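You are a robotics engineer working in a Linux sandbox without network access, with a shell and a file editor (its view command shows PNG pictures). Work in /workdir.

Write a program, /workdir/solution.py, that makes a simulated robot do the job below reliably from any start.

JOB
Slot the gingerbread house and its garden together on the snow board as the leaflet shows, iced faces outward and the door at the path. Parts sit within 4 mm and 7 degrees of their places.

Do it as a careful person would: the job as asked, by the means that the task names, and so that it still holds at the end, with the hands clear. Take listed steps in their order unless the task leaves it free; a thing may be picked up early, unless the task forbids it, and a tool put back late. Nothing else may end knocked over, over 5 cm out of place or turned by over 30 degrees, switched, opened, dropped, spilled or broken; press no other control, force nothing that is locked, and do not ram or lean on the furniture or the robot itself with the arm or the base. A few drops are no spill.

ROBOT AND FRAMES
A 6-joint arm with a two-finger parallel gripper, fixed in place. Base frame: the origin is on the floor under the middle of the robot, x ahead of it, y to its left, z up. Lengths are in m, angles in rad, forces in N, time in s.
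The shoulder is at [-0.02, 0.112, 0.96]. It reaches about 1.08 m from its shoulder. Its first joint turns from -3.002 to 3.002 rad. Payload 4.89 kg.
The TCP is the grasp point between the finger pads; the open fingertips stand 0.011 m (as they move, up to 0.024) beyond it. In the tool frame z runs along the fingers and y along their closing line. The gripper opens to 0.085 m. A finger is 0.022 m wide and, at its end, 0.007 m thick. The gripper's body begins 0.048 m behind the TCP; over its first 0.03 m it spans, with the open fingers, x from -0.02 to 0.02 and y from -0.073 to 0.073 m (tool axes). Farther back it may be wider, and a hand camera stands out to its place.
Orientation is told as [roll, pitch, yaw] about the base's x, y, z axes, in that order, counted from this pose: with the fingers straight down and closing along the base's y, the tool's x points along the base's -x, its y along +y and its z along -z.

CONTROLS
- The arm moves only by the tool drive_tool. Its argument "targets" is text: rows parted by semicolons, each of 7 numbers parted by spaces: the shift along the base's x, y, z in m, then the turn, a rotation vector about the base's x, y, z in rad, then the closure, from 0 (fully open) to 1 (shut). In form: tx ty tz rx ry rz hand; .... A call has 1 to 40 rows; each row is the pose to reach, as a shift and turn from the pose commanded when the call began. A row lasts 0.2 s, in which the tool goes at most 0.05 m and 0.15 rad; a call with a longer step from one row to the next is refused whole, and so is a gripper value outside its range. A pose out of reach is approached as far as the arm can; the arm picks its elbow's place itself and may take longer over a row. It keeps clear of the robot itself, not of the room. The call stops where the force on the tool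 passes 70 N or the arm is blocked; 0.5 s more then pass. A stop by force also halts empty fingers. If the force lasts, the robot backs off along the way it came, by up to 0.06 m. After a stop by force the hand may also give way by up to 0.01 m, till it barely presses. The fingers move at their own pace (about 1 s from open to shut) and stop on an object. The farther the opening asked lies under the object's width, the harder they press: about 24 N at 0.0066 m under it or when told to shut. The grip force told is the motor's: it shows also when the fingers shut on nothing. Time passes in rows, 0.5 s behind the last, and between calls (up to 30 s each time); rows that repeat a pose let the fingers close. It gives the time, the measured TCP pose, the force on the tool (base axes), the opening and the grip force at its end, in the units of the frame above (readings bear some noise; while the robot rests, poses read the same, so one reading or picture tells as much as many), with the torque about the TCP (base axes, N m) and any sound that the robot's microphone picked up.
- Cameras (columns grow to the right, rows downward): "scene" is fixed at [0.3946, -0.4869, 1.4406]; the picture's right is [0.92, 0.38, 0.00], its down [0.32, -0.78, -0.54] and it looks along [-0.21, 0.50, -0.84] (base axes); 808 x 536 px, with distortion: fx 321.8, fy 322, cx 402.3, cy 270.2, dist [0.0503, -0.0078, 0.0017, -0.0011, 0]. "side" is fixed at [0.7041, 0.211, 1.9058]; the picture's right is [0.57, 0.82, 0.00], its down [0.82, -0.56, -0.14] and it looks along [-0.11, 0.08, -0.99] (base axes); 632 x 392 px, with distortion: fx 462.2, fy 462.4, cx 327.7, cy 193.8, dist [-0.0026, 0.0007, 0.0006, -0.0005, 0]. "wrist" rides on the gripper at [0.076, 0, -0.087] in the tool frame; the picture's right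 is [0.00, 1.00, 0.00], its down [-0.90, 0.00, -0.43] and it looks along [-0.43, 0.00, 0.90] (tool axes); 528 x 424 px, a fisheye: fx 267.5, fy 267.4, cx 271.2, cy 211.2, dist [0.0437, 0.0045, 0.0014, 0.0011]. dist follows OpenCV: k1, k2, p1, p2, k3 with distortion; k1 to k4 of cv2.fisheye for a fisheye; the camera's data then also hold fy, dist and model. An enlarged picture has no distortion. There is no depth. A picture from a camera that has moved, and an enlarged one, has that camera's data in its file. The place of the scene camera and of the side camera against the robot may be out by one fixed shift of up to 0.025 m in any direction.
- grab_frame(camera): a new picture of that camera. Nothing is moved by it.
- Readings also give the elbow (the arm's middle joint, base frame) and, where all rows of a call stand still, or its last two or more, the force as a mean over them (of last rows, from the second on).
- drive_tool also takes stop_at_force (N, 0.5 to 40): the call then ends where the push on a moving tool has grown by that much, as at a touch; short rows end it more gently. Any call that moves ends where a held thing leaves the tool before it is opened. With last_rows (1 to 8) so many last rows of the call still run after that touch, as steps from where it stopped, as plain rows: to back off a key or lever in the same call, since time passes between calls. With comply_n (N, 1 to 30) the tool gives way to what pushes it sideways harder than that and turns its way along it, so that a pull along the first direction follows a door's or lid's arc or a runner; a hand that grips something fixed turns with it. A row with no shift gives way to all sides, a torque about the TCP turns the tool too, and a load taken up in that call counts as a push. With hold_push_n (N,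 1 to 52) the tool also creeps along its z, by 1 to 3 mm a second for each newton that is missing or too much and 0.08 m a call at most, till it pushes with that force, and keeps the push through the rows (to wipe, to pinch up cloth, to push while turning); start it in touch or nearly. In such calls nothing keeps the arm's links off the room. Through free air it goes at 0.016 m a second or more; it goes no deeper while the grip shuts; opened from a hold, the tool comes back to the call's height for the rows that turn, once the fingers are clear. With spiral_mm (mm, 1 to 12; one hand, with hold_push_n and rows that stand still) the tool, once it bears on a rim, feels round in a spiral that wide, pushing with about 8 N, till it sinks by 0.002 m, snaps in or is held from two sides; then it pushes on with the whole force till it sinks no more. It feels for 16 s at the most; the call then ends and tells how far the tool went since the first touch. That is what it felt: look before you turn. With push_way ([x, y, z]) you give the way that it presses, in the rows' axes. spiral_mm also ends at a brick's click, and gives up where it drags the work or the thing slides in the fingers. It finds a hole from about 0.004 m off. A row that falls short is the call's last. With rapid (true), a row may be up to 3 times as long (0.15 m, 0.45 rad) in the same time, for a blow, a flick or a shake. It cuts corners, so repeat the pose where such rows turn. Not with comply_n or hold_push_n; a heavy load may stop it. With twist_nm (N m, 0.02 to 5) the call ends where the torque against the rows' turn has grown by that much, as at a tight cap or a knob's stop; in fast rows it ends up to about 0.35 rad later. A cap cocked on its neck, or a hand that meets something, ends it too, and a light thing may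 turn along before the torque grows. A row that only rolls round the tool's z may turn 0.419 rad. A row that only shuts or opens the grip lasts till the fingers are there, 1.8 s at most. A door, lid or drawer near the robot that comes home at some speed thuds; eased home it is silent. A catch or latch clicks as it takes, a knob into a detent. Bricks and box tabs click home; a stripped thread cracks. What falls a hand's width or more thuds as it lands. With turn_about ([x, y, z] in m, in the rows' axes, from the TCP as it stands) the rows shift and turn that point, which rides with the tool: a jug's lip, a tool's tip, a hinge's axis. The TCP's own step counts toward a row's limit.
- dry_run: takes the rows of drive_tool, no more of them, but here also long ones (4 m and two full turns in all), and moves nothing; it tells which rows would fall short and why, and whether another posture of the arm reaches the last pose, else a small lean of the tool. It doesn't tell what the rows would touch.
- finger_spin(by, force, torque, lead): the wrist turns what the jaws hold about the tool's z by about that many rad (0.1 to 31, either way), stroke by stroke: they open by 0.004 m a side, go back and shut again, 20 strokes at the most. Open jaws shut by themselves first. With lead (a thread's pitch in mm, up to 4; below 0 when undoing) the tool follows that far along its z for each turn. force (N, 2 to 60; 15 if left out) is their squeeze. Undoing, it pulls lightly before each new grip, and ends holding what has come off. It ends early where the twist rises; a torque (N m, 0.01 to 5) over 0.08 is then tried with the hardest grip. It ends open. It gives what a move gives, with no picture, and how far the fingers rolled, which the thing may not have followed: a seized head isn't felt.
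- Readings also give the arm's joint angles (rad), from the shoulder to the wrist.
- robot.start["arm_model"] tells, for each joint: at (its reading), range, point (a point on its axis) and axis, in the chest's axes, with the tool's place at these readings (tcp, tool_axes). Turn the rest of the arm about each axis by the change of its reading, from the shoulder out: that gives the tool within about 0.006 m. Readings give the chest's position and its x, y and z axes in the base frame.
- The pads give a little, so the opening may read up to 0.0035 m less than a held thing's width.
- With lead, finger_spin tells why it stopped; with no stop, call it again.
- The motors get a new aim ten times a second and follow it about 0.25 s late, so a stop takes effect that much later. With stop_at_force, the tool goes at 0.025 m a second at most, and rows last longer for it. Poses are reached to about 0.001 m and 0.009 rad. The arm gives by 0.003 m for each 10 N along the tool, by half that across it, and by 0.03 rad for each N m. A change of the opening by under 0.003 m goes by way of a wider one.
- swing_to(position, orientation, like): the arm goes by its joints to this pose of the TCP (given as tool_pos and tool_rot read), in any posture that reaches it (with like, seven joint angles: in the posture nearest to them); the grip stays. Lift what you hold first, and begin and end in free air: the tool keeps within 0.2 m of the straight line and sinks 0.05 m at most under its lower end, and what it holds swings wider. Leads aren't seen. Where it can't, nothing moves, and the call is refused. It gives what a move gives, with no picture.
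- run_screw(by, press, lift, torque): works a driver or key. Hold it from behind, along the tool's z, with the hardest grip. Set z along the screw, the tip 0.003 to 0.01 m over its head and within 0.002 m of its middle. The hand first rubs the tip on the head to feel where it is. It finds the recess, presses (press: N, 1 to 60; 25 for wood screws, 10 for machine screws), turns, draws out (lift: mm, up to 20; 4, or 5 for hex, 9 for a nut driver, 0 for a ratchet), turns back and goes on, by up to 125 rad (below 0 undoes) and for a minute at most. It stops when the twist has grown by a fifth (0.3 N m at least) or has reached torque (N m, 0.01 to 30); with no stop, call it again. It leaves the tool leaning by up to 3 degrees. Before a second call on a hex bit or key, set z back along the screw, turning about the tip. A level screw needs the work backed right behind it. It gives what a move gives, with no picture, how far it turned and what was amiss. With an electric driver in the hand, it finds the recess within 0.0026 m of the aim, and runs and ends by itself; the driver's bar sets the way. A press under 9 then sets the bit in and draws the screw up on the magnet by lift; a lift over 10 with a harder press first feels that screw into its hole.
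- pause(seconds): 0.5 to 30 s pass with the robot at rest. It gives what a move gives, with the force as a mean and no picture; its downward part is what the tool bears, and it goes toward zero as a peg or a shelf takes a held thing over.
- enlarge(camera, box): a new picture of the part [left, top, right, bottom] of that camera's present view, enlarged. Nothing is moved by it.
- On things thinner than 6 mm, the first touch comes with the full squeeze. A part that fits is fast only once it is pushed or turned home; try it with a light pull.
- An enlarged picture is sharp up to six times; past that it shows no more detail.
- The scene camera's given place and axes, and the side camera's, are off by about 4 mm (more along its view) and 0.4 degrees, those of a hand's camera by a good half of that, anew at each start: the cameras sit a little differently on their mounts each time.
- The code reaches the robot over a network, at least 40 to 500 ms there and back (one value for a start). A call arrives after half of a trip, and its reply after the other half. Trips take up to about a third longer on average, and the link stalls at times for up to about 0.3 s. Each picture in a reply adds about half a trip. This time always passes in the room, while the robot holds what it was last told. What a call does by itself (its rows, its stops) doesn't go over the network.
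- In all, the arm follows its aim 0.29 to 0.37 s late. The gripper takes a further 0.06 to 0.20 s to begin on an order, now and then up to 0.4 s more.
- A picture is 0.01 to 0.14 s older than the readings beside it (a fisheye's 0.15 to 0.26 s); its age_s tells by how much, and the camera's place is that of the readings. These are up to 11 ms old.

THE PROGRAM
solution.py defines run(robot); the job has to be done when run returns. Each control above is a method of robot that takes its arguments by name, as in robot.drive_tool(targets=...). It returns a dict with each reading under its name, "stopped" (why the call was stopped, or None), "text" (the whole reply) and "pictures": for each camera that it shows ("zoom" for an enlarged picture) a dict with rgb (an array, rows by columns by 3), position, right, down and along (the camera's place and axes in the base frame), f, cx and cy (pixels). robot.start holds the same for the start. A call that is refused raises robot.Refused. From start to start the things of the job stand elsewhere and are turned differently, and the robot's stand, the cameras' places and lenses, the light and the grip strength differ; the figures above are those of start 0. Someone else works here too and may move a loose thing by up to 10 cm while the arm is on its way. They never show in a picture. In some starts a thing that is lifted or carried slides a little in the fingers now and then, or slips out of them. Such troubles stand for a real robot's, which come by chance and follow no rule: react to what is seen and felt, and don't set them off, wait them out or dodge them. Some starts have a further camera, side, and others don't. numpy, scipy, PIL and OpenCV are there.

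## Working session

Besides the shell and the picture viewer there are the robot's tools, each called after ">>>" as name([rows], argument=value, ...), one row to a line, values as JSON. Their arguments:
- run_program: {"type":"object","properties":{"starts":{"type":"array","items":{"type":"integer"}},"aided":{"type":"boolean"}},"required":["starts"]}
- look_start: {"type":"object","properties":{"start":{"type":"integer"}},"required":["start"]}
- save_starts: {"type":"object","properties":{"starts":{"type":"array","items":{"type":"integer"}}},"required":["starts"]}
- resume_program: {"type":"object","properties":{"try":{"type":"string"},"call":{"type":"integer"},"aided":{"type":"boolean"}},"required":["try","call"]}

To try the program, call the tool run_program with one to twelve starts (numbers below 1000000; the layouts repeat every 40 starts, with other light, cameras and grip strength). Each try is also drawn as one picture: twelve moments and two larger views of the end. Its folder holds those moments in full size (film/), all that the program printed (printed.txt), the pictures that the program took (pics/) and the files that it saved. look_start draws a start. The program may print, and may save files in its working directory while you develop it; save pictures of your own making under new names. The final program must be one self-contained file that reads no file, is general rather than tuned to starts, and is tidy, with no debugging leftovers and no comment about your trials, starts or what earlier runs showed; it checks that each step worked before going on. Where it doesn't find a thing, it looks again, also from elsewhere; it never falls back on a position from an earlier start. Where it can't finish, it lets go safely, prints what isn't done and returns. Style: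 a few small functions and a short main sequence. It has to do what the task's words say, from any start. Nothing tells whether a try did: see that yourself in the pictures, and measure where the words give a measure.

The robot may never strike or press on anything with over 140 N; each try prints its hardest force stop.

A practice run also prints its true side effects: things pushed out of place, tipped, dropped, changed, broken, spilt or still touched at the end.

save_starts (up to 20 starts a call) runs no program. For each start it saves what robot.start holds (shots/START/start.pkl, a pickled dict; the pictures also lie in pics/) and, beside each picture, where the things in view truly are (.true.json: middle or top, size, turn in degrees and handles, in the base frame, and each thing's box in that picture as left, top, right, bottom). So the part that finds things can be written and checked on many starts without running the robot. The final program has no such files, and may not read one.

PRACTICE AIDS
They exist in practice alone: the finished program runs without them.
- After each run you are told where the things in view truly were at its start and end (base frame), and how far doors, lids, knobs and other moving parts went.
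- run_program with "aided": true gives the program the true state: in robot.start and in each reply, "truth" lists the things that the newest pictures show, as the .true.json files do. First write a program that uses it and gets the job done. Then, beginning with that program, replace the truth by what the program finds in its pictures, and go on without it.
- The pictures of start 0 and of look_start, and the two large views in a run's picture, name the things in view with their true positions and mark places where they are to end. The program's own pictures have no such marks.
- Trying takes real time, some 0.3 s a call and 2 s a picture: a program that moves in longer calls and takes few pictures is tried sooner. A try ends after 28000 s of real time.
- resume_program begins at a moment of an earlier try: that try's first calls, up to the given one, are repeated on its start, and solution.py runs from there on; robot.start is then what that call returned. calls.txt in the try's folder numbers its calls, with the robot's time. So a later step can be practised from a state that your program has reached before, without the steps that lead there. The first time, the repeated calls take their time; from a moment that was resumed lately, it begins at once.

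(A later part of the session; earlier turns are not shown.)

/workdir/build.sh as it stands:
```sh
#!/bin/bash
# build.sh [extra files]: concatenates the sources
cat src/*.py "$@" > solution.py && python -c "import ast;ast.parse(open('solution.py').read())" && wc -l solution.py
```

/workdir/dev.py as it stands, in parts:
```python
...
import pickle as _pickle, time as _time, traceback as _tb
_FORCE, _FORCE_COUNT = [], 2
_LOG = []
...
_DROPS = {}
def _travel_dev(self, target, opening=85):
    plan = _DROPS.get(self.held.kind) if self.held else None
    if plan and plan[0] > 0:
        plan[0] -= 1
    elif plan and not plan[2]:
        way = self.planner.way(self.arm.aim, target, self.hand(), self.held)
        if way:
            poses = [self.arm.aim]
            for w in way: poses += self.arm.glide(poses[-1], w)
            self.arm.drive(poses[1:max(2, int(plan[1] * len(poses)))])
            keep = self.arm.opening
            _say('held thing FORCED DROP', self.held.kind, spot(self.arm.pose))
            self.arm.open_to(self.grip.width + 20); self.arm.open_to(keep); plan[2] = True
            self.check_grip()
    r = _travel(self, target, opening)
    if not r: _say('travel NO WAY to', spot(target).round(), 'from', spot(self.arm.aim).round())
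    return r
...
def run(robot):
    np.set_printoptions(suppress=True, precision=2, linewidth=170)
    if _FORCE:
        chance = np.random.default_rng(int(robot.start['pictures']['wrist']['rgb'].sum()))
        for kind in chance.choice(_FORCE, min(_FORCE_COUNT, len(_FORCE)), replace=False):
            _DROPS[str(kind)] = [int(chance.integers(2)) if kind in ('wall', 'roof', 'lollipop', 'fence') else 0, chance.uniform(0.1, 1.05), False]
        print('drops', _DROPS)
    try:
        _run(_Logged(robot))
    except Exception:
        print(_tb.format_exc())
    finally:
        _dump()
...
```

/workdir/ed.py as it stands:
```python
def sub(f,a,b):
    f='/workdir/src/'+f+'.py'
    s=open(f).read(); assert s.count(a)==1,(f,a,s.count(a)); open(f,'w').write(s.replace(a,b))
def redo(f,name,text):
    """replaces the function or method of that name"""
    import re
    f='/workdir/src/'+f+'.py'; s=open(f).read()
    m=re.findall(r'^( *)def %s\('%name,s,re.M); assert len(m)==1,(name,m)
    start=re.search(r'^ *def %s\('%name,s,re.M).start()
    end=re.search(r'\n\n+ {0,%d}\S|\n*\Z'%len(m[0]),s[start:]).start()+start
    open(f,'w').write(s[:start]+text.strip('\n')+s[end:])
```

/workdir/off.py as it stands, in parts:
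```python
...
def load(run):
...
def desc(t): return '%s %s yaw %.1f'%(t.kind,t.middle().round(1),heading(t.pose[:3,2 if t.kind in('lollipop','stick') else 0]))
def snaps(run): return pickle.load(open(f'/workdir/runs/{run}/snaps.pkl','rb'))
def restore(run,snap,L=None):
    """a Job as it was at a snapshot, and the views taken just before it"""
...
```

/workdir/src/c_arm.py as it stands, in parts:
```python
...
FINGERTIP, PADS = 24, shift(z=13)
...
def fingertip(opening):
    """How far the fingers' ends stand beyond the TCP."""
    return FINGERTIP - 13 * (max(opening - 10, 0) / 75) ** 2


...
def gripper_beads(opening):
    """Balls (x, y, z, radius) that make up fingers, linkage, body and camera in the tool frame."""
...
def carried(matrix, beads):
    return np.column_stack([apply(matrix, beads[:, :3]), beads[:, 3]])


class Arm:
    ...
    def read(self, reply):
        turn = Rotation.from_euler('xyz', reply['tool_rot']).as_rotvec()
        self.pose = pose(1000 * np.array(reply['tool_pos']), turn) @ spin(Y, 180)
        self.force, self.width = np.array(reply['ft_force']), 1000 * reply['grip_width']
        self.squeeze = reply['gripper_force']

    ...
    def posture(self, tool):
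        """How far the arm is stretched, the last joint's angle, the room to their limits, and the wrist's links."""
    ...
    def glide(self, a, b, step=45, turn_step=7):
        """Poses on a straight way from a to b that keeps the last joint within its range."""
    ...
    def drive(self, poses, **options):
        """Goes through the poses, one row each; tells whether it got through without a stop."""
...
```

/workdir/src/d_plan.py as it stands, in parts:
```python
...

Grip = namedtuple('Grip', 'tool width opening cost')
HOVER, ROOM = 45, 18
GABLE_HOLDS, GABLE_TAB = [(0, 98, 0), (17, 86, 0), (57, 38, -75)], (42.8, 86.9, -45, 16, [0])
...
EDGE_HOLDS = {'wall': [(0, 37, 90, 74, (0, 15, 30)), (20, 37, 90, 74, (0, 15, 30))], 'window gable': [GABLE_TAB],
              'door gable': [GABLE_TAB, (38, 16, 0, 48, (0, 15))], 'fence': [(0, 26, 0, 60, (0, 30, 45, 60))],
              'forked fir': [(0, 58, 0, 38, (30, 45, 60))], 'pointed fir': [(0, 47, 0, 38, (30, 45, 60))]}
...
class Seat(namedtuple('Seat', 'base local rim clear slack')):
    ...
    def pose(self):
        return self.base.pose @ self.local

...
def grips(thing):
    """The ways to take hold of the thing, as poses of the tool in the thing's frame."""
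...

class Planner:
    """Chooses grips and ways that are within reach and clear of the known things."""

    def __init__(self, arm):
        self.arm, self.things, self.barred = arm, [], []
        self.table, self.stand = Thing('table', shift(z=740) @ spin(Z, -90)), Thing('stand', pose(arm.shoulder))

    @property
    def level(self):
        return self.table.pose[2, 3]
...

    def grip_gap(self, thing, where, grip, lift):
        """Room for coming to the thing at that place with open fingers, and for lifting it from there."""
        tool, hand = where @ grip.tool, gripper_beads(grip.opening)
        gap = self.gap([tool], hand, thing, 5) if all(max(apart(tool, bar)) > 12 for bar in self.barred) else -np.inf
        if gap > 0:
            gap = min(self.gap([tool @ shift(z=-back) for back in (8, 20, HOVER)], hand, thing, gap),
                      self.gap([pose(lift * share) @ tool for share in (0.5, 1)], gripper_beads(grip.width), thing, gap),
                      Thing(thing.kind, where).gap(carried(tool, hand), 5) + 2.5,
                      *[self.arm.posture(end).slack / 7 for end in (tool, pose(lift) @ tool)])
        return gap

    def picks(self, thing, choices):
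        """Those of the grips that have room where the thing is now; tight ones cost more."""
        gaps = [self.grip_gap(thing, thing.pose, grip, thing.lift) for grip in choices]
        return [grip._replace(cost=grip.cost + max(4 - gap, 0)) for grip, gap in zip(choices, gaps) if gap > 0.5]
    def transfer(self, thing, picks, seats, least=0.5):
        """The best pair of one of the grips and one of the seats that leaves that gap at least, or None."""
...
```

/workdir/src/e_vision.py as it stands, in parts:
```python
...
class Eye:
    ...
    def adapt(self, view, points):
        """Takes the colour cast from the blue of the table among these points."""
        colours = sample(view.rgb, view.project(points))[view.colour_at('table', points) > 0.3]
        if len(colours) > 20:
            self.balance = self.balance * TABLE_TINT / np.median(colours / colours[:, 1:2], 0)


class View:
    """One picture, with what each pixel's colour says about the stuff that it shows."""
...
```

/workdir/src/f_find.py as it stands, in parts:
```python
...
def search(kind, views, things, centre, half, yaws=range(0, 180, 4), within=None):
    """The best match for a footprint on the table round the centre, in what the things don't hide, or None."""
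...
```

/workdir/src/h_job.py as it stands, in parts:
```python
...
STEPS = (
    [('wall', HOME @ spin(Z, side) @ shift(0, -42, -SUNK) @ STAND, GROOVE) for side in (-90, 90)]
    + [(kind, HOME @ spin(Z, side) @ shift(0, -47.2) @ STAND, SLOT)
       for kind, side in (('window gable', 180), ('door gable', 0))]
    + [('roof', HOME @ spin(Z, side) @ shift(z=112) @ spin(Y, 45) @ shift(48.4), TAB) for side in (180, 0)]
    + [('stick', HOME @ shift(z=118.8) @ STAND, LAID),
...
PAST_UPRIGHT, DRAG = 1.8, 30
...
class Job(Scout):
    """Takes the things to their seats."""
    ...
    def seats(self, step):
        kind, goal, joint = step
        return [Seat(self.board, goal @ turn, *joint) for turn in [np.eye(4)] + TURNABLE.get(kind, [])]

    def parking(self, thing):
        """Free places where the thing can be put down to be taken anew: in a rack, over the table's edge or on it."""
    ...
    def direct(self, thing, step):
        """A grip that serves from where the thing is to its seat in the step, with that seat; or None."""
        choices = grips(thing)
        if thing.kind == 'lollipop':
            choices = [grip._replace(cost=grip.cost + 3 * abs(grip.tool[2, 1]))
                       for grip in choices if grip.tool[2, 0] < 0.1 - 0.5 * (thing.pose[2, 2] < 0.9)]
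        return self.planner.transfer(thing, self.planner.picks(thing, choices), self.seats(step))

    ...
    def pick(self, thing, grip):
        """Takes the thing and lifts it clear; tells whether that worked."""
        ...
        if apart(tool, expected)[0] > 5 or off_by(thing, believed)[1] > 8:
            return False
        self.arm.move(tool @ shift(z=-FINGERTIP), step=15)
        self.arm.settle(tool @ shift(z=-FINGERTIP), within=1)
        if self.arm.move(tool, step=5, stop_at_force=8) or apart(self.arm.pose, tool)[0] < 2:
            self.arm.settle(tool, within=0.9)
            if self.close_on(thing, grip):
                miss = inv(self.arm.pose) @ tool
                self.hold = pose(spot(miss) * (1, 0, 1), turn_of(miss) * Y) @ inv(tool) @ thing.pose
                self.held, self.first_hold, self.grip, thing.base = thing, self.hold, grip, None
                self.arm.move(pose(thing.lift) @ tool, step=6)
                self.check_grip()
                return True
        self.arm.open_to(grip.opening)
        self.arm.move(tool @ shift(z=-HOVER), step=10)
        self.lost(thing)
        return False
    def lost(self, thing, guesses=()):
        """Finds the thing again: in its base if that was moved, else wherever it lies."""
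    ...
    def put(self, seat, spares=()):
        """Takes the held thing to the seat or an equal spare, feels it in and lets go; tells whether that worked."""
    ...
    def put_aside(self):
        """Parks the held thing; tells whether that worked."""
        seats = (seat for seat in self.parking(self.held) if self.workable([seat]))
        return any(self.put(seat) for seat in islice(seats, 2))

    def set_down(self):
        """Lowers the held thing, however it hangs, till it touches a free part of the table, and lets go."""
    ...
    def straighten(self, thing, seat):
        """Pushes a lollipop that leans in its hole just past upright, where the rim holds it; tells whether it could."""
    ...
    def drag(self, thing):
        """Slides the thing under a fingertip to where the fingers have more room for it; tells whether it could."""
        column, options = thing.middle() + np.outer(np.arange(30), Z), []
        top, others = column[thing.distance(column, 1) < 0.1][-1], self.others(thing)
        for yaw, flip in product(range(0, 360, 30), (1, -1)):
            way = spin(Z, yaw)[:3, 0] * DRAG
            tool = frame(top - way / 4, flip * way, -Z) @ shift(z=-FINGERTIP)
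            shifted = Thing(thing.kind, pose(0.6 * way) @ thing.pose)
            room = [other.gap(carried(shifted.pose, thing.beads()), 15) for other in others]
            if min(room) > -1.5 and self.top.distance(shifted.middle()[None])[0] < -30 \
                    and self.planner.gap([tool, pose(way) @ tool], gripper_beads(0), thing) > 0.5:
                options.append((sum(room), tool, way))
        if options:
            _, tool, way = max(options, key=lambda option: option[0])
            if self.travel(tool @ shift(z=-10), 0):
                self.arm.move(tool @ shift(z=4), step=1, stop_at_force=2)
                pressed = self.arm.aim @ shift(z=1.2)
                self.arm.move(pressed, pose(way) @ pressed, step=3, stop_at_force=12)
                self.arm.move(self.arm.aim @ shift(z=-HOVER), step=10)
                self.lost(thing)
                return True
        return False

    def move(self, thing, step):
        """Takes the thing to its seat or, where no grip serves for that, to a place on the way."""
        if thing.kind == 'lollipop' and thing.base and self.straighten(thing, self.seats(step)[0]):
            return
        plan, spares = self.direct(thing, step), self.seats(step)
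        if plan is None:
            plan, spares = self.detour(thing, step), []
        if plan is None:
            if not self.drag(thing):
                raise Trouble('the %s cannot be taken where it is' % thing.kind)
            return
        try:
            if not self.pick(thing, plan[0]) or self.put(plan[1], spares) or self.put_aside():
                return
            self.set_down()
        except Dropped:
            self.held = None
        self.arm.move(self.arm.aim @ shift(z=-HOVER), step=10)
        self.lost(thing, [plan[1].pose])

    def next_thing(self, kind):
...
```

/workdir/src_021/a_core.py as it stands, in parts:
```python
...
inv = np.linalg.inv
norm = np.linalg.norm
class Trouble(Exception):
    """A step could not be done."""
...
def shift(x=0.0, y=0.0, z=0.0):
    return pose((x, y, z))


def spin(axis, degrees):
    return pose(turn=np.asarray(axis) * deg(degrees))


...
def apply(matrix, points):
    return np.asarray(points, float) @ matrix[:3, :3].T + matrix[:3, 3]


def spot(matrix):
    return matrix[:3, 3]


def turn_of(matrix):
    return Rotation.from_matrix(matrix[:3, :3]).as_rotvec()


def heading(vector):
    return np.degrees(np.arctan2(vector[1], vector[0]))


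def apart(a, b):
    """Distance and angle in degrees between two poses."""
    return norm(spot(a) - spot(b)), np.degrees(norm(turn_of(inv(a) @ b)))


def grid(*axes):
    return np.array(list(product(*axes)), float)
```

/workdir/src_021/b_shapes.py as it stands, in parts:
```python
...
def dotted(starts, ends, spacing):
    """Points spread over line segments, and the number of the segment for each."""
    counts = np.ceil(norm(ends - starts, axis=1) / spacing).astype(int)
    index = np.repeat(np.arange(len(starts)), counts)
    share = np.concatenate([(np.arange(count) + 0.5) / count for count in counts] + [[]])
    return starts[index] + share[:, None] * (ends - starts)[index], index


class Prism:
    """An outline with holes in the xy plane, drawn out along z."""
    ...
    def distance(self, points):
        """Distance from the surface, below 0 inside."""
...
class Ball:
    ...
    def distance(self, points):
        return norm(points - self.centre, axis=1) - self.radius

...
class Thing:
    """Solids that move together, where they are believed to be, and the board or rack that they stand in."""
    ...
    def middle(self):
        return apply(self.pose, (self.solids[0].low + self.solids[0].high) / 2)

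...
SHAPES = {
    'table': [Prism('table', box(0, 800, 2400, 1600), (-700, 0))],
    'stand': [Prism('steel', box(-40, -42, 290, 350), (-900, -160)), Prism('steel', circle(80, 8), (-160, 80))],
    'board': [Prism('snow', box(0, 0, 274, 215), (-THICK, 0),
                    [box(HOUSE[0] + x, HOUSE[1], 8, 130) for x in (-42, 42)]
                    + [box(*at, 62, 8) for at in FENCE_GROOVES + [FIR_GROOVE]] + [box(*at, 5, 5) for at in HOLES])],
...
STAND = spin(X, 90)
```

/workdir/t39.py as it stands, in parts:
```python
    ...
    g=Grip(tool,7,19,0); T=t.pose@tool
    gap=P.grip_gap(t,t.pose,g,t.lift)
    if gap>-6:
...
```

```bash
cd /workdir; cat > t40.py <<'E'
exec(open('off.py').read())
def truth(n):
    out={}
    for f in glob.glob(f'shots/{n}/pics/*.true.json'):
        for x in json.load(open(f))['things']: out[(x['name'],tuple(x['centre']))]=x
    return list(out.values())
if __name__=='__main__':
  seen=set()
  for d in sorted(glob.glob('runs/0[12]*_start*'))[::-1]:
    n=int(d.split('start')[1])%40
    if n in seen or not os.path.exists(d+'/snaps.pkl'): continue
    S=snaps(d[5:])
    if not S or S[0]['label']!='survey': continue
    seen.add(n); s=S[0]; T=truth(n)
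    g=lambda w:np.array([x['centre'] for x in T if w in x['name']]).reshape(-1,3)*1000
    b=spot(s['things'][0][1]); racks=[spot(p) for k,p,_ in s['things'] if k=='rack']; lf=[p for k,p,_ in s['things'] if k=='leaflet']
    sh=pickle.load(open(f'shots/{n}/start.pkl','rb')); sh=1000*np.add(sh['chest position'],sh['arm_model']['point'][0])
    print(n,b[:2].round(),'racks',(np.mean(racks,0)-b)[:2].round(),'rest',(g('rest')-b)[:,:2].round(),'leaf',[(spot(p)-b)[:2].round() for p in lf],'shoulder',sh.round(),len(T))
  for n in range(40):
    T=truth(n); g=lambda w:np.array([x['centre'] for x in T if w in x['name']]).reshape(-1,3)*1000
    print(n,len(T),g('gable')[:,0].round(),end='; ')
E
python t40.py
```

```text
34 [790. 200.] racks [ 4. -6.] rest [] leaf [array([ 284., -123.])] shoulder [ 60.   0. 960.] 13
29 [790. 150.] racks [42.  7.] rest [[-148. -391.]] leaf [array([308., -84.])] shoulder [ 60.   0. 960.] 14
17 [740. 150.] racks [-24.  21.] rest [] leaf [array([317.,  51.])] shoulder [ 60.   0. 960.] 13
15 [740. 250.] racks [26. -5.] rest [[-121. -421.]] leaf [array([314., -72.])] shoulder [ 60.  -0. 960.] 16
14 [590. 300.] racks [-54.   2.] rest [] leaf [array([317.,  51.])] shoulder [ 60.   0. 960.] 15
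9 [590. 250.] racks [49. -9.] rest [[-113. -333.]] leaf [array([308., 102.])] shoulder [ 60.   0. 960.] 16
8 [590. 351.] racks [27. -4.] rest [[-152. -322.]] leaf [array([296.,  21.])] shoulder [ 60.   0. 960.] 16
16 [640. 250.] racks [-21.  -1.] rest [[-117. -376.]] leaf [array([323., -15.])] shoulder [ 60.   0. 960.] 15
0 [640. 300.] racks [20.  1.] rest [] leaf [array([308.,  75.])] shoulder [ 60.   0. 960.] 15
4 [740. 351.] racks [-56.  -2.] rest [[ -85. -393.]] leaf [array([296.,  12.])] shoulder [ 60.   0. 960.] 15
10 [640. 250.] racks [-54.  20.] rest [[ -63. -395.]] leaf [array([317.,  -0.])] shoulder [ 60.  -0. 960.] 15
1 [690. 300.] racks [-6. -2.] rest [] leaf [array([308.,  54.])] shoulder [ 60.  -0. 960.] 13
7 [590. 150.] racks [28. 22.] rest [[ -87. -421.]] leaf [array([320., -24.])] shoulder [ 60.   0. 960.] 16
6 [690. 200.] racks [-33.   3.] rest [[-127. -423.]] leaf [array([305., -48.])] shoulder [ 60.   0. 960.] 16
5 [590. 200.] racks [-7. -1.] rest [] leaf [array([317.,  12.])] shoulder [ 60.   0. 960.] 14
13 [740. 250.] racks [3. 9.] rest [[ -51. -448.]] leaf [array([320., -12.])] shoulder [ 60.   0. 960.] 15
11 [640. 200.] racks [ 19. -23.] rest [[-108. -320.]] leaf [array([320., -57.])] shoulder [ 60.   0. 960.] 16
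3 [740. 150.] racks [-48.  14.] rest [] leaf [array([296., -84.])] shoulder [ 60.   0. 960.] 15
2 [690. 200.] racks [-7. -9.] rest [[-130. -299.]] leaf [array([302., -42.])] shoulder [ 60.   0. 960.] 15
12 [740. 300.] racks [-24.   2.] rest [[-117. -412.]] leaf [array([254., 108.])] shoulder [ 60.   0. 960.] 14
0 15 [740. 729.]; 1 13 [813. 705.]; 2 15 [710. 803.]; 3 15 [753. 777.]; 4 15 [783. 735.]; 5 14 [650. 666.]; 6 16 [760. 703.]; 7 16 [717. 670.]; 8 16 [669. 712.]; 9 16 [717. 707.]; 10 15 [648. 672.]; 11 16 [691. 777.]; 12 14 [780. 800.]; 13 15 [794. 840.]; 14 15 [629. 592.]; 15 16 [823. 857.]; 16 15 [624. 762.]; 17 13 [797. 784.]; 18 14 [792. 808.]; 19 16 [700. 722.]; 20 14 [796. 843.]; 21 16 [750. 810.]; 22 15 [829. 850.]; 23 15 [750. 827.]; 24 15 [839. 769.]; 25 14 [784. 917.]; 26 16 [576. 706.]; 27 14 [794. 773.]; 28 16 [713. 739.]; 29 14 [906. 903.]; 30 15 [828. 749.]; 31 15 [795. 850.]; 32 15 [789. 696.]; 33 14 [741. 856.]; 34 13 [864. 873.]; 35 14 [797. 850.]; 36 15 [654. 649.]; 37 14 [789. 898.]; 38 14 [718. 700.]; 39 16 [747. 742.]; 
```

```bash
cd /workdir; cp -r src src_024; cat > e1.py <<'E'
from ed import *
sub('d_plan',"Grip = namedtuple('Grip', 'tool width opening cost')","Grip = namedtuple('Grip', 'tool width opening cost skew', defaults=[np.eye(4)])")
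sub('d_plan','''class Planner:
''','''def odd_grips(thing):
    """The usual grips and, for a plate that they have no room at, grips all round it that may be slightly askew."""
    yield from grips(thing)
    solid = thing.solids[0]
    if solid.colour == 'biscuit' and 'fir' not in thing.kind:
        points, index = dotted(solid.start, solid.start + solid.run, 14)
        normals = solid.normal[index]
        points = np.pad(points, ((0, 0), (0, 1))) - 6 * normals + Z * (solid.low[2] + 3.5)
        for point, normal, room in zip(points, normals, -solid.distance(points)):
            for lean, tilt, flip in product(range(-60, 61, 20), (0, -8, 8), (0, 180)) if room > 3.4 else ():
                tool = pose(point) @ spin(Z, heading(normal) - 90 + lean) @ STAND @ spin(Z, flip) @ shift(z=10 - FINGERTIP)
                skew = PADS @ spin(X, tilt) @ inv(PADS)
                lever = norm(apply(thing.pose, point) - thing.middle())
                yield Grip(tool @ skew, 7, 17, 20 + (lever + abs(lean)) / 10 + abs(tilt), skew)
    for (x, y, way, width, _), side in product(EDGE_HOLDS.get(thing.kind, []), (1, -1)):
        for lean, aside, flip in product(range(0, 360, 15), (0, -6, 6), (0, 180)) if x or side > 0 else ():
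            chord = shift(side * x, y) @ spin(Z, side * way + 90) @ spin(Y, lean)
            yield Grip(chord @ shift(aside, 0, 6 - fingertip(width)) @ spin(Z, flip), width, width + 8, 30 + abs(aside))


class Planner:
''')
redo('d_plan','grip_gap','''
    def grip_gap(self, thing, where, grip, lift):
        """Room for coming to the thing at that place with open fingers, and for lifting it from there."""
        tool, hand = where @ grip.tool, gripper_beads(grip.opening)
        if tool[2, 2] > 0.3 or any(max(apart(tool, bar)) < 12 for bar in self.barred):
            return -np.inf
        gap = self.gap([tool], hand, thing, 5)
        if gap > GRAZE:
            gap = min(self.gap([tool @ shift(z=-back) for back in (8, 20, HOVER)], hand, thing, gap),
                      self.gap([pose(lift * share) @ tool for share in (0.5, 1)], gripper_beads(grip.width), thing, gap),
                      Thing(thing.kind, where).gap(carried(tool, hand), 5) + 2.5,
                      *[self.arm.posture(end).slack / 7 for end in (tool, pose(lift) @ tool)])
        return gap
''')
sub('d_plan',"HOVER, ROOM = 45, 18","HOVER, ROOM, GRAZE = 45, 18, -1")
redo('d_plan','picks','''
    def picks(self, thing, choices, least=0.5):
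        """Those of the grips that leave that gap at least where the thing is now; tight ones cost more."""
        gaps = [(grip, self.grip_gap(thing, thing.pose, grip, thing.lift)) for grip in choices]
        return [grip._replace(cost=grip.cost + max(4 - gap, 0) + 20 * (gap < 0.5)) for grip, gap in gaps if gap > least]
''')
redo('h_job','detour','''
    def detour(self, thing, step, picks):
        """One of the grips and a place for parking, if possible one from where the thing can go on; or None."""
        where, lift, fallback = thing.pose, thing.lift, None
        for seat in islice(self.parking(thing), 150 if picks else 0):
            plan = self.planner.transfer(thing, picks, [seat])
            thing.pose, thing.lift = seat.pose, seat.lift
            onward = plan and self.direct(thing, step)
            thing.pose, thing.lift = where, lift
            if onward:
                return plan
            fallback = fallback or plan
        return fallback

    def plan(self, thing, step):
        """A grip, and the step's seat, a place on the way or, for mere setting down, no seat; None without a grip."""
        plan = self.direct(thing, step) or self.detour(thing, step, self.planner.picks(thing, grips(thing)))
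        if plan is None:
            picks = self.planner.picks(thing, odd_grips(thing), GRAZE)
            plan = self.detour(thing, step, picks) or picks and (min(picks, key=lambda grip: grip.cost), None)
        return plan or None
''')
redo('h_job','move','''
    def move(self, thing, step):
        """Takes the thing to its seat or, where no grip serves for that, to a place on the way."""
        if thing.kind == 'lollipop' and thing.base and self.straighten(thing, self.seats(step)[0]):
            return
        grip, seat = self.plan(thing, step) or (None, None)
        if grip is None:
            if not self.drag(thing):
                raise Trouble('the %s cannot be taken where it is' % thing.kind)
            return
        spares = self.seats(step) if seat and seat.base is self.board else []
        try:
            if not self.pick(thing, grip) or seat and self.put(seat, spares) or self.put_aside():
                return
            self.set_down()
        except Dropped:
            self.held = None
        self.arm.move(self.arm.aim @ shift(z=-HOVER), step=10)
        self.lost(thing, [seat.pose] if seat else [])
''')
sub('h_job',"turn_of(miss) * Y) @ inv(tool) @ thing.pose","turn_of(miss) * Y) @ grip.skew @ inv(tool) @ thing.pose")
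sub('h_job',"way = spin(Z, yaw)[:3, 0] * DRAG","way = spin(Z, yaw + heading(thing.pose[:3, 0]))[:3, 0] * DRAG")
E
python e1.py; cat > t41.py <<'E'
exec(open('off.py').read())
def tell(job,t,p):
    if not p: return 'NONE'
    g,s=p; T=t.pose@g.tool
    return 'w%.0f at %s lean %.0f skew %.0f cost %.0f gap %.1f -> %s'%(g.width,spot(g.tool@PADS).round(),np.degrees(np.arccos(-T[2,2])),apart(g.skew,np.eye(4))[1],g.cost,job.planner.grip_gap(t,t.pose,g,t.lift),s and (s.base.kind,spot(s.pose).round()))
if __name__=='__main__':
  for run,kind,n in (('024_start55','wall',0),('024_start69','door gable',3)):
    L=load(run); s=snaps(run)[-1]
    job,V=restore(run,s,L); t=[t for t in job.things if t.kind==kind][-1]
    t0=time.process_time(); G=list(odd_grips(t)); P=job.planner.picks(t,G,GRAZE); print(len(G),len(P),time.process_time()-t0)
    print(desc(t),tell(job,t,job.plan(t,STEPS[n])),time.process_time()-t0)
E
python t41.py
```

```text
2654 8 1.2312658250000001
wall [797.5 495.5 779.3] yaw -96.4 w7 at [58. 33.  0.] lean 61 skew 0 cost 43 gap 0.2 -> ('rack', array([774., 500., 745.])) 3.0111836949999997
3498 130 2.036681603
door gable [906.  450.  801.1] yaw -74.0 w16 at [46. 90.  1.] lean 47 skew 0 cost 30 gap 5.0 -> ('rack', array([ 903., -128.,  745.])) 4.664202658
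```

```bash
cd /workdir; cat > e1.py <<'E'
from ed import *
sub('d_plan',"20 + (lever + abs(lean)) / 10 + abs(tilt), skew)","20 + (lever + abs(lean)) / 10 + abs(tilt) / 2, skew)")
sub('d_plan',"width + 8, 30 + abs(aside))","width + 8, 45 + abs(aside))")
E
python e1.py; python t41.py; cat > feas.py <<'E'
# plans the whole job on the true start layouts: feas.py from to [dx]
exec(open('t41.py').read().split("if __name__")[0])
def truth(n):
    out={}
    for f in glob.glob(f'shots/{n}/pics/*.true.json'):
        for x in json.load(open(f))['things']: out[(x['name'],tuple(x['centre']))]=x
    return list(out.values())
def world(n,dx=0):
    class F: start=pickle.load(open(f'shots/{n}/start.pkl','rb'))
    job=Job(F); T=truth(n); v=job.scene.whole
    job.scene.adapt(v,np.array([700,250,740.])+grid(range(-200,200,10),range(-400,400,10),[0]))
    v=View(job.scene,v.picture)
    b=search('board',[v],[],np.array([700,250,740.]),300,[-90]); p=spot(b.pose)
    job.board=Thing('board',shift(round((p[0]-590)/50)*50+590+dx,round(p[1]/50)*50,756)@spin(Z,-90)); th=job.things; th.append(job.board)
    job.table.pose=job.board.pose@shift(0,-210,-16)
    job.top=Prism('table',apply(job.board.pose,[(-600,-210,0),(600,-210,0),(600,440,0),(-600,440,0)])[:,:2],(0,2000))
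    th.append(Thing('leaflet',job.board.pose@shift(0,310,-16)@spin(Z,90)@STAND))
    for x in T:
        c=1000*np.array(x['centre'])+dx*X; nm=x['name']; R=spin(Z,x['yaw'])
        if 'side wall' in nm: th.append(Thing('rack',pose((*c[:2],756))@R@shift(0,-25)))
    racks=[t for t in th if t.kind=='rack']
    for x in T:
        c=1000*np.array(x['centre'])+dx*X; nm=x['name']; R=spin(Z,x['yaw'])
        k=[k for k in SHAPES if k in nm and k not in('panel',)][0]
        if k in('roof',): th.append(Thing(k,pose((*c[:2],740))@R))
        elif k=='stick': th.append(Thing(k,pose(c)@R@STAND))
        elif k=='rest': th.append(Thing(k,pose((*c[:2],740))@R))
        elif k=='lollipop': th.append(Thing(k,pose(c)@R@spin(Y,81)@shift(z=18.5)))
        elif racks: th.append(Thing(k,pose((*c[:2],745))@R@STAND,min(racks,key=lambda r:norm(spot(r.pose)-c))))
    return job
if __name__=='__main__':
  for n in range(int(sys.argv[1]),int(sys.argv[2])):
    job=world(n,float(sys.argv[3]) if len(sys.argv)>3 else 0); out=[]; t0=time.process_time()
    for i,step in enumerate(STEPS):
        c=[t for t in job.things if t.kind==step[0] and t not in job.done.values()]
        if not c: out.append('(no %s)'%step[0]); continue
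        t=min(c,key=lambda thing: apply(inv(job.board.pose), thing.middle())[0])
        for k in range(4):
            p=job.plan(t,step)
            if not p or not p[1] or p[1].base is not job.board or p[0].cost>24: out.append('\n    %s %s: %s'%(t.kind,t.middle().round(),tell(job,t,p)))
            if not p or not p[1]: break
            g,s=p; job.arm.aim=pose(s.lift)@s.pose@g.tool; t.pose,t.lift=s.pose,s.lift
            if s.base is job.board: break
        t.pose=job.seats(step)[0].pose; job.done[i]=t
    print(n,spot(job.board.pose)[:2],'%.0fs'%(time.process_time()-t0),*out,flush=True)
E
python - <<'E'
import json,glob
for n in (0,15):
    for x in json.load(open(f'/workdir/shots/{n}/pics/000_scene.true.json'))['things']:
        if any(k in x['name'] for k in('stick','rest')): print(x)
E
(python feas.py 0 20 > o1.txt 2>&1 &) ; python feas.py 20 40 > o2.txt 2>&1; sleep 5; cat o1.txt o2.txt | grep -v "^[0-9]* \[[0-9. ]*\] [0-9]*s\( (no [a-z ]*)\)* *$" | cut -c1-170
```

```text
2654 8 1.291501669
wall [797.5 495.5 779.3] yaw -96.4 w7 at [58. 33.  0.] lean 61 skew 0 cost 43 gap 0.2 -> ('rack', array([774., 500., 745.])) 3.1163137290000003
3498 130 2.061106906
door gable [906.  450.  801.1] yaw -74.0 w7 at [20. 85.  0.] lean 46 skew 8 cost 28 gap 3.1 -> ('rack', array([ 903., -128.,  745.])) 4.680616850999999
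{'name': 'peppermint stick', 'centre': [0.559, -0.127, 0.754], 'size': [0.012, 0.012, 0.11], 'yaw': -13.0, 'tilt': 90, 'foot_top_z': [0.748, 0.76], 'box': [522, 316, 547, 358]}
{'name': 'peppermint stick', 'centre': [0.619, -0.171, 0.754], 'size': [0.012, 0.012, 0.11], 'yaw': -30.0, 'tilt': 90, 'foot_top_z': [0.748, 0.76], 'box': [481, 267, 523, 276]}
{'name': 'wooden rest', 'centre': [0.619, -0.171, 0.747], 'size': [0.028, 0.088, 0.014], 'yaw': -30.0, 'tilt': 0, 'foot_top_z': [0.74, 0.754], 'box': [484, 266, 520, 281]}
Still running in the background as job /tmp/bash_jobs.1000/d1577f05c36f (pid 7554).
```

```bash
cd /workdir; kill -- -$(cat /tmp/bash_jobs.1000/d1577f05c36f/pid); pkill -f feas.py; cat o1.txt o2.txt | cut -c1-150 | head -40
```

```text
0 [640. 300.] 83s 
    wall [690. 536. 782.]: NONE 
    door gable [740. 537. 801.]: w7 at [ 0. 97.  0.] lean 0 skew 0 cost 0 gap 5.0 -> ('rack', array([740., 536., 745.])) 
    door gable [740. 536. 801.]: w7 at [ 0. 97.  0.] lean 0 skew 0 cost 0 gap 5.0 -> ('rack', array([740., 536., 745.])) 
    door gable [740. 536. 801.]: w7 at [ 0. 97.  0.] lean 0 skew 0 cost 0 gap 5.0 -> ('rack', array([740., 536., 745.])) 
    door gable [740. 536. 801.]: w7 at [ 0. 97.  0.] lean 0 skew 0 cost 0 gap 5.0 -> ('rack', array([740., 536., 745.])) 
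    pointed fir [630.  63. 785.]: w38 at [ 0. 47. -0.] lean 0 skew 0 cost 0 gap 5.0 -> ('rack', array([640., 536., 745.])) 
    pointed fir [640. 536. 785.]: w38 at [ 0. 47. -0.] lean 0 skew 0 cost 0 gap 5.0 -> ('rack', array([640., 536., 745.])) 
    pointed fir [640. 536. 785.]: w38 at [ 0. 47. -0.] lean 0 skew 0 cost 0 gap 5.0 -> ('rack', array([640., 536., 745.])) 
    pointed fir [640. 536. 785.]: w38 at [ 0. 47. -0.] lean 0 skew 0 cost 0 gap 5.0 -> ('rack', array([640., 536., 745.]))
1 [690. 300.] 6s 
    lollipop [641. 588. 749.]: NONE
2 [690. 200.] 11s 
    wall [754. -62. 782.]: NONE
3 [740. 150.] 100s 
    wall [705. 423. 782.]: NONE 
    door gable [753. 438. 801.]: w7 at [ 0. 97.  0.] lean 0 skew 0 cost 0 gap 5.0 -> ('rack', array([753., 438., 745.])) 
    door gable [753. 438. 801.]: w7 at [ 0. 97.  0.] lean 0 skew 0 cost 0 gap 5.0 -> ('rack', array([753., 438., 745.])) 
    door gable [753. 438. 801.]: w7 at [ 0. 97.  0.] lean 0 skew 0 cost 0 gap 5.0 -> ('rack', array([753., 438., 745.])) 
    door gable [753. 438. 801.]: w7 at [ 0. 97.  0.] lean 0 skew 0 cost 0 gap 5.0 -> ('rack', array([753., 438., 745.])) 
    pointed fir [677. -88. 785.]: w38 at [ 0. 47. -0.] lean 0 skew 0 cost 0 gap 5.0 -> ('rack', array([657., 408., 745.])) 
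    pointed fir [657. 408. 785.]: w38 at [ 0. 47. -0.] lean 0 skew 0 cost 0 gap 5.0 -> ('rack', array([657., 408., 745.])) 
    pointed fir [657. 408. 785.]: w38 at [ 0. 47. -0.] lean 0 skew 0 cost 0 gap 5.0 -> ('rack', array([657., 408., 745.])) 
    pointed fir [657. 408. 785.]: w38 at [ 0. 47. -0.] lean 0 skew 0 cost 0 gap 5.0 -> ('rack', array([657., 408., 745.])) 
    lollipop [866.  96. 749.]: w18 at [-4. -3. -4.] lean 0 skew 0 cost 3 gap 2.1 -> ('table', array([572., 150., 749.]))
4 [740. 350.] 7s 
    wall [685. 112. 782.]: NONE
5 [590. 200.] 10s 
    wall [600. 443. 782.]: NONE
6 [690. 200.] 196s 
    wall [653. -31. 782.]: NONE 
    door gable [760. 440. 801.]: w7 at [ 0. 97.  0.] lean 0 skew 0 cost 0 gap 5.0 -> ('rack', array([760., 440., 745.])) 
    door gable [760. 440. 801.]: w7 at [ 0. 97.  0.] lean 0 skew 0 cost 0 gap 5.0 -> ('rack', array([760., 440., 745.])) 
    door gable [760. 440. 801.]: w7 at [ 0. 97.  0.] lean 0 skew 0 cost 0 gap 5.0 -> ('rack', array([760., 440., 745.])) 
    door gable [760. 440. 801.]: w7 at [ 0. 97.  0.] lean 0 skew 0 cost 0 gap 5.0 -> ('rack', array([760., 440., 745.])) 
    forked fir [660. 435. 784.]: w38 at [ 0. 58. -0.] lean 0 skew 0 cost 0 gap 5.0 -> ('rack', array([660., 434., 745.])) 
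    forked fir [660. 434. 784.]: w38 at [ 0. 58. -0.] lean 0 skew 0 cost 0 gap 5.0 -> ('rack', array([660., 434., 745.])) 
    forked fir [660. 434. 784.]: w38 at [ 0. 58. -0.] lean 0 skew 0 cost 0 gap 5.0 -> ('rack', array([660., 434., 745.])) 
    forked fir [660. 434. 784.]: w38 at [ 0. 58. -0.] lean 0 skew 0 cost 0 gap 5.0 -> ('rack', array([660., 434., 745.])) 
    pointed fir [603. -30. 785.]: w38 at [ 0. 47. -0.] lean 0 skew 0 cost 0 gap 5.0 -> ('rack', array([660., 434., 745.])) 
```

```bash
cd /workdir; python - <<'E'
import json,glob,collections
C=collections.Counter()
for n in range(40):
    out={}
    for f in glob.glob(f'shots/{n}/pics/*.true.json'):
        for x in json.load(open(f))['things']: out[(x['name'],tuple(x['centre']))]=x
    C.update(k[0] for k in out)
    if n==0: print([ (k,x['yaw']) for k,x in out.items() if 'wall' in k[0] or 'ginger' not in k[0]])
print(C)
E
```

```text
[(('gingerbread side wall', (0.69, 0.536, 0.782)), -90.0), (('forked fir half', (0.64, 0.536, 0.783)), -90.0), (('red lollipop', (0.504, 0.516, 0.746)), 148.0), (('gingerbread side wall', (0.679, 0.067, 0.782)), -86.0), (('pointed fir half', (0.63, 0.063, 0.785)), -86.0), (('red lollipop', (0.652, -0.027, 0.746)), -152.0), (('peppermint stick', (0.559, -0.127, 0.754)), -13.0), (('grooved snow board', (0.64, 0.3, 0.748)), -90.0), (('biscuit rack', (0.665, 0.536, 0.748)), -90.0)]
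Counter({'gingerbread side wall': 80, 'gingerbread roof panel': 80, 'gingerbread fence': 80, 'red lollipop': 80, 'gingerbread door gable': 40, 'forked fir half': 40, 'gingerbread window gable': 40, 'pointed fir half': 40, 'peppermint stick': 40, 'biscuit rack': 33, 'grooved snow board': 20, 'wooden rest': 20, 'leaflet': 1})
```

```bash
cd /workdir; python - <<'E'
s=open('feas.py').read()
s=s.replace("        if k in('roof',)","        if k in('rack','board','leaflet','rest'): continue\n        if k in('roof',)")
s=s.replace("elif k=='stick': th.append(Thing(k,pose(c)@R@STAND))","elif k=='stick': th.extend([Thing(k,pose(c)@R@STAND),Thing('rest',pose((*c[:2],740))@R@spin(Z,90))])")
open('feas.py','w').write(s)
E
(timeout 500 python feas.py 0 20 > o1.txt 2>&1 &) ; timeout 500 python feas.py 20 40 > o2.txt 2>&1; sleep 15; cat o1.txt o2.txt | grep -v "^[0-9]* \[[0-9. ]*\] [0-9]*s *$" | cut -c1-150 | head -60; grep -c '^[0-9]' o1.txt o2.txt
```

```text
    lollipop [641. 588. 749.]: NONE
    lollipop [866.  96. 749.]: w18 at [-4. -3. -4.] lean 0 skew 0 cost 3 gap 2.1 -> ('table', array([572., 150., 749.]))
    roof [702. 825. 744.]: w18 at [-0.  1. 22.] lean 38 skew 0 cost 7 gap 2.1 -> ('table', array([422., 270., 740.]))
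    lollipop [723. 274. 749.]: w18 at [-5.  0. -1.] lean 15 skew 0 cost 4 gap 2.1 -> ('table', array([422., 210., 749.]))
    roof [677. 742. 744.]: w18 at [-3.  1. 22.] lean 22 skew 0 cost 3 gap 4.3 -> ('table', array([572., 380., 740.])) 
    lollipop [949. 109. 749.]: w18 at [-5. -7.  1.] lean 15 skew 0 cost 6 gap 0.6 -> ('table', array([572., 300., 749.]))
    lollipop [722. 361. 756.]: NONE
    lollipop [460.  21. 749.]: w18 at [-3. -0.  1.] lean 0 skew 0 cost 2 gap 2.1 -> ('table', array([472., 200., 749.]))
    roof [800. 648. 744.]: w18 at [ 2. -2. 22.] lean 22 skew 0 cost 3 gap 4.1 -> ('table', array([622., 200., 740.])) 
    lollipop [890. 493. 749.]: w18 at [-5. -1. -0.] lean 15 skew 0 cost 4 gap 2.1 -> ('table', array([622., 200., 749.]))
    roof [867. 607. 744.]: w18 at [-2.  1. 22.] lean 30 skew 0 cost 4 gap 4.1 -> ('table', array([522., 420., 740.]))
    lollipop [964. -55. 749.]: w18 at [-3. -0.  1.] lean 0 skew 0 cost 2 gap 2.1 -> ('table', array([622., 250., 749.]))
    roof [836. 719. 744.]: w18 at [ 0. -1. 22.] lean 38 skew 0 cost 29 gap 0.3 -> ('table', array([522., 240., 740.])) 
    lollipop [728. 706. 749.]: w18 at [-5. -1. -0.] lean 15 skew 0 cost 4 gap 2.1 -> ('table', array([522., 200., 749.]))
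    roof [711. 784. 744.]: w18 at [-2. -1. 22.] lean 30 skew 0 cost 5 gap 2.8 -> ('table', array([522., 300., 740.])) 
    lollipop [665. 695. 749.]: w18 at [-5. -1. -0.] lean 15 skew 0 cost 4 gap 2.1 -> ('table', array([522., 300., 749.]))
    door gable [906. 450. 801.]: w7 at [20. 85.  0.] lean 46 skew 8 cost 28 gap 3.2 -> ('rack', array([ 904., -127.,  745.]))
    lollipop [724. 498. 758.]: NONE
    roof [943. 563. 744.]: w18 at [-1. -1. 22.] lean 38 skew 0 cost 7 gap 1.7 -> ('table', array([622., 170., 740.])) 
    lollipop [812. 725. 749.]: w18 at [-6. -1.  2.] lean 38 skew 0 cost 7 gap 1.4 -> ('table', array([622., 250., 749.]))
    lollipop [845. 161. 749.]: w18 at [-4. -1. -4.] lean 0 skew 0 cost 4 gap 1.0 -> ('table', array([472., 300., 749.]))
o1.txt:20
o2.txt:20
```

```bash
cd /workdir; grep -B3 "836. 719\|943. 563" o2.txt | cut -c1-60; python - <<'E'
s=open('dev.py').read()
old=s[s.index("        way = self.planner.way(self.arm.aim, target, self.hand(), self.held)\n"):s.index("            keep = self.arm.opening")]
new='''        way = self.planner.way(self.arm.aim, target, self.hand(), self.held)
        if way:
            poses = [self.arm.aim]
            for w in way: poses += self.arm.glide(poses[-1], w)
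            if plan[3] is not None:
                self.arm.move(pose(plan[3]) @ self.arm.aim, step=10, stop_at_force=3)
            else:
                self.arm.drive(poses[1:max(2, int(plan[1] * len(poses)))])
'''
s=s.replace(old,new)
s=s.replace("chance.uniform(0.1, 1.05), False]","round(chance.uniform(0.1, 1.05), 2), False, None]\n            if chance.random() < _EARLY: _DROPS[str(kind)] = [0, 0, False, (chance.uniform(-1, 1, 3) * (9, 9, 15) + (0, 0, 12)).round()]")
s=s.replace("_FORCE, _FORCE_COUNT = [], 2","_FORCE, _FORCE_COUNT, _EARLY = [], 2, 0.5")
open('dev.py','w').write(s)
E
./build.sh dev.py
```

```text
25 [790. 200.] 7s
26 [590. 250.] 9s
27 [690. 200.] 15s 
    roof [836. 719. 744.]: w18 at [ 0. -1. 22.] lean 38 skew
--
35 [740. 250.] 7s
36 [590. 150.] 8s
37 [790. 250.] 13s 
    roof [943. 563. 744.]: w18 at [-1. -1. 22.] lean 38 skew
1919 solution.py
```

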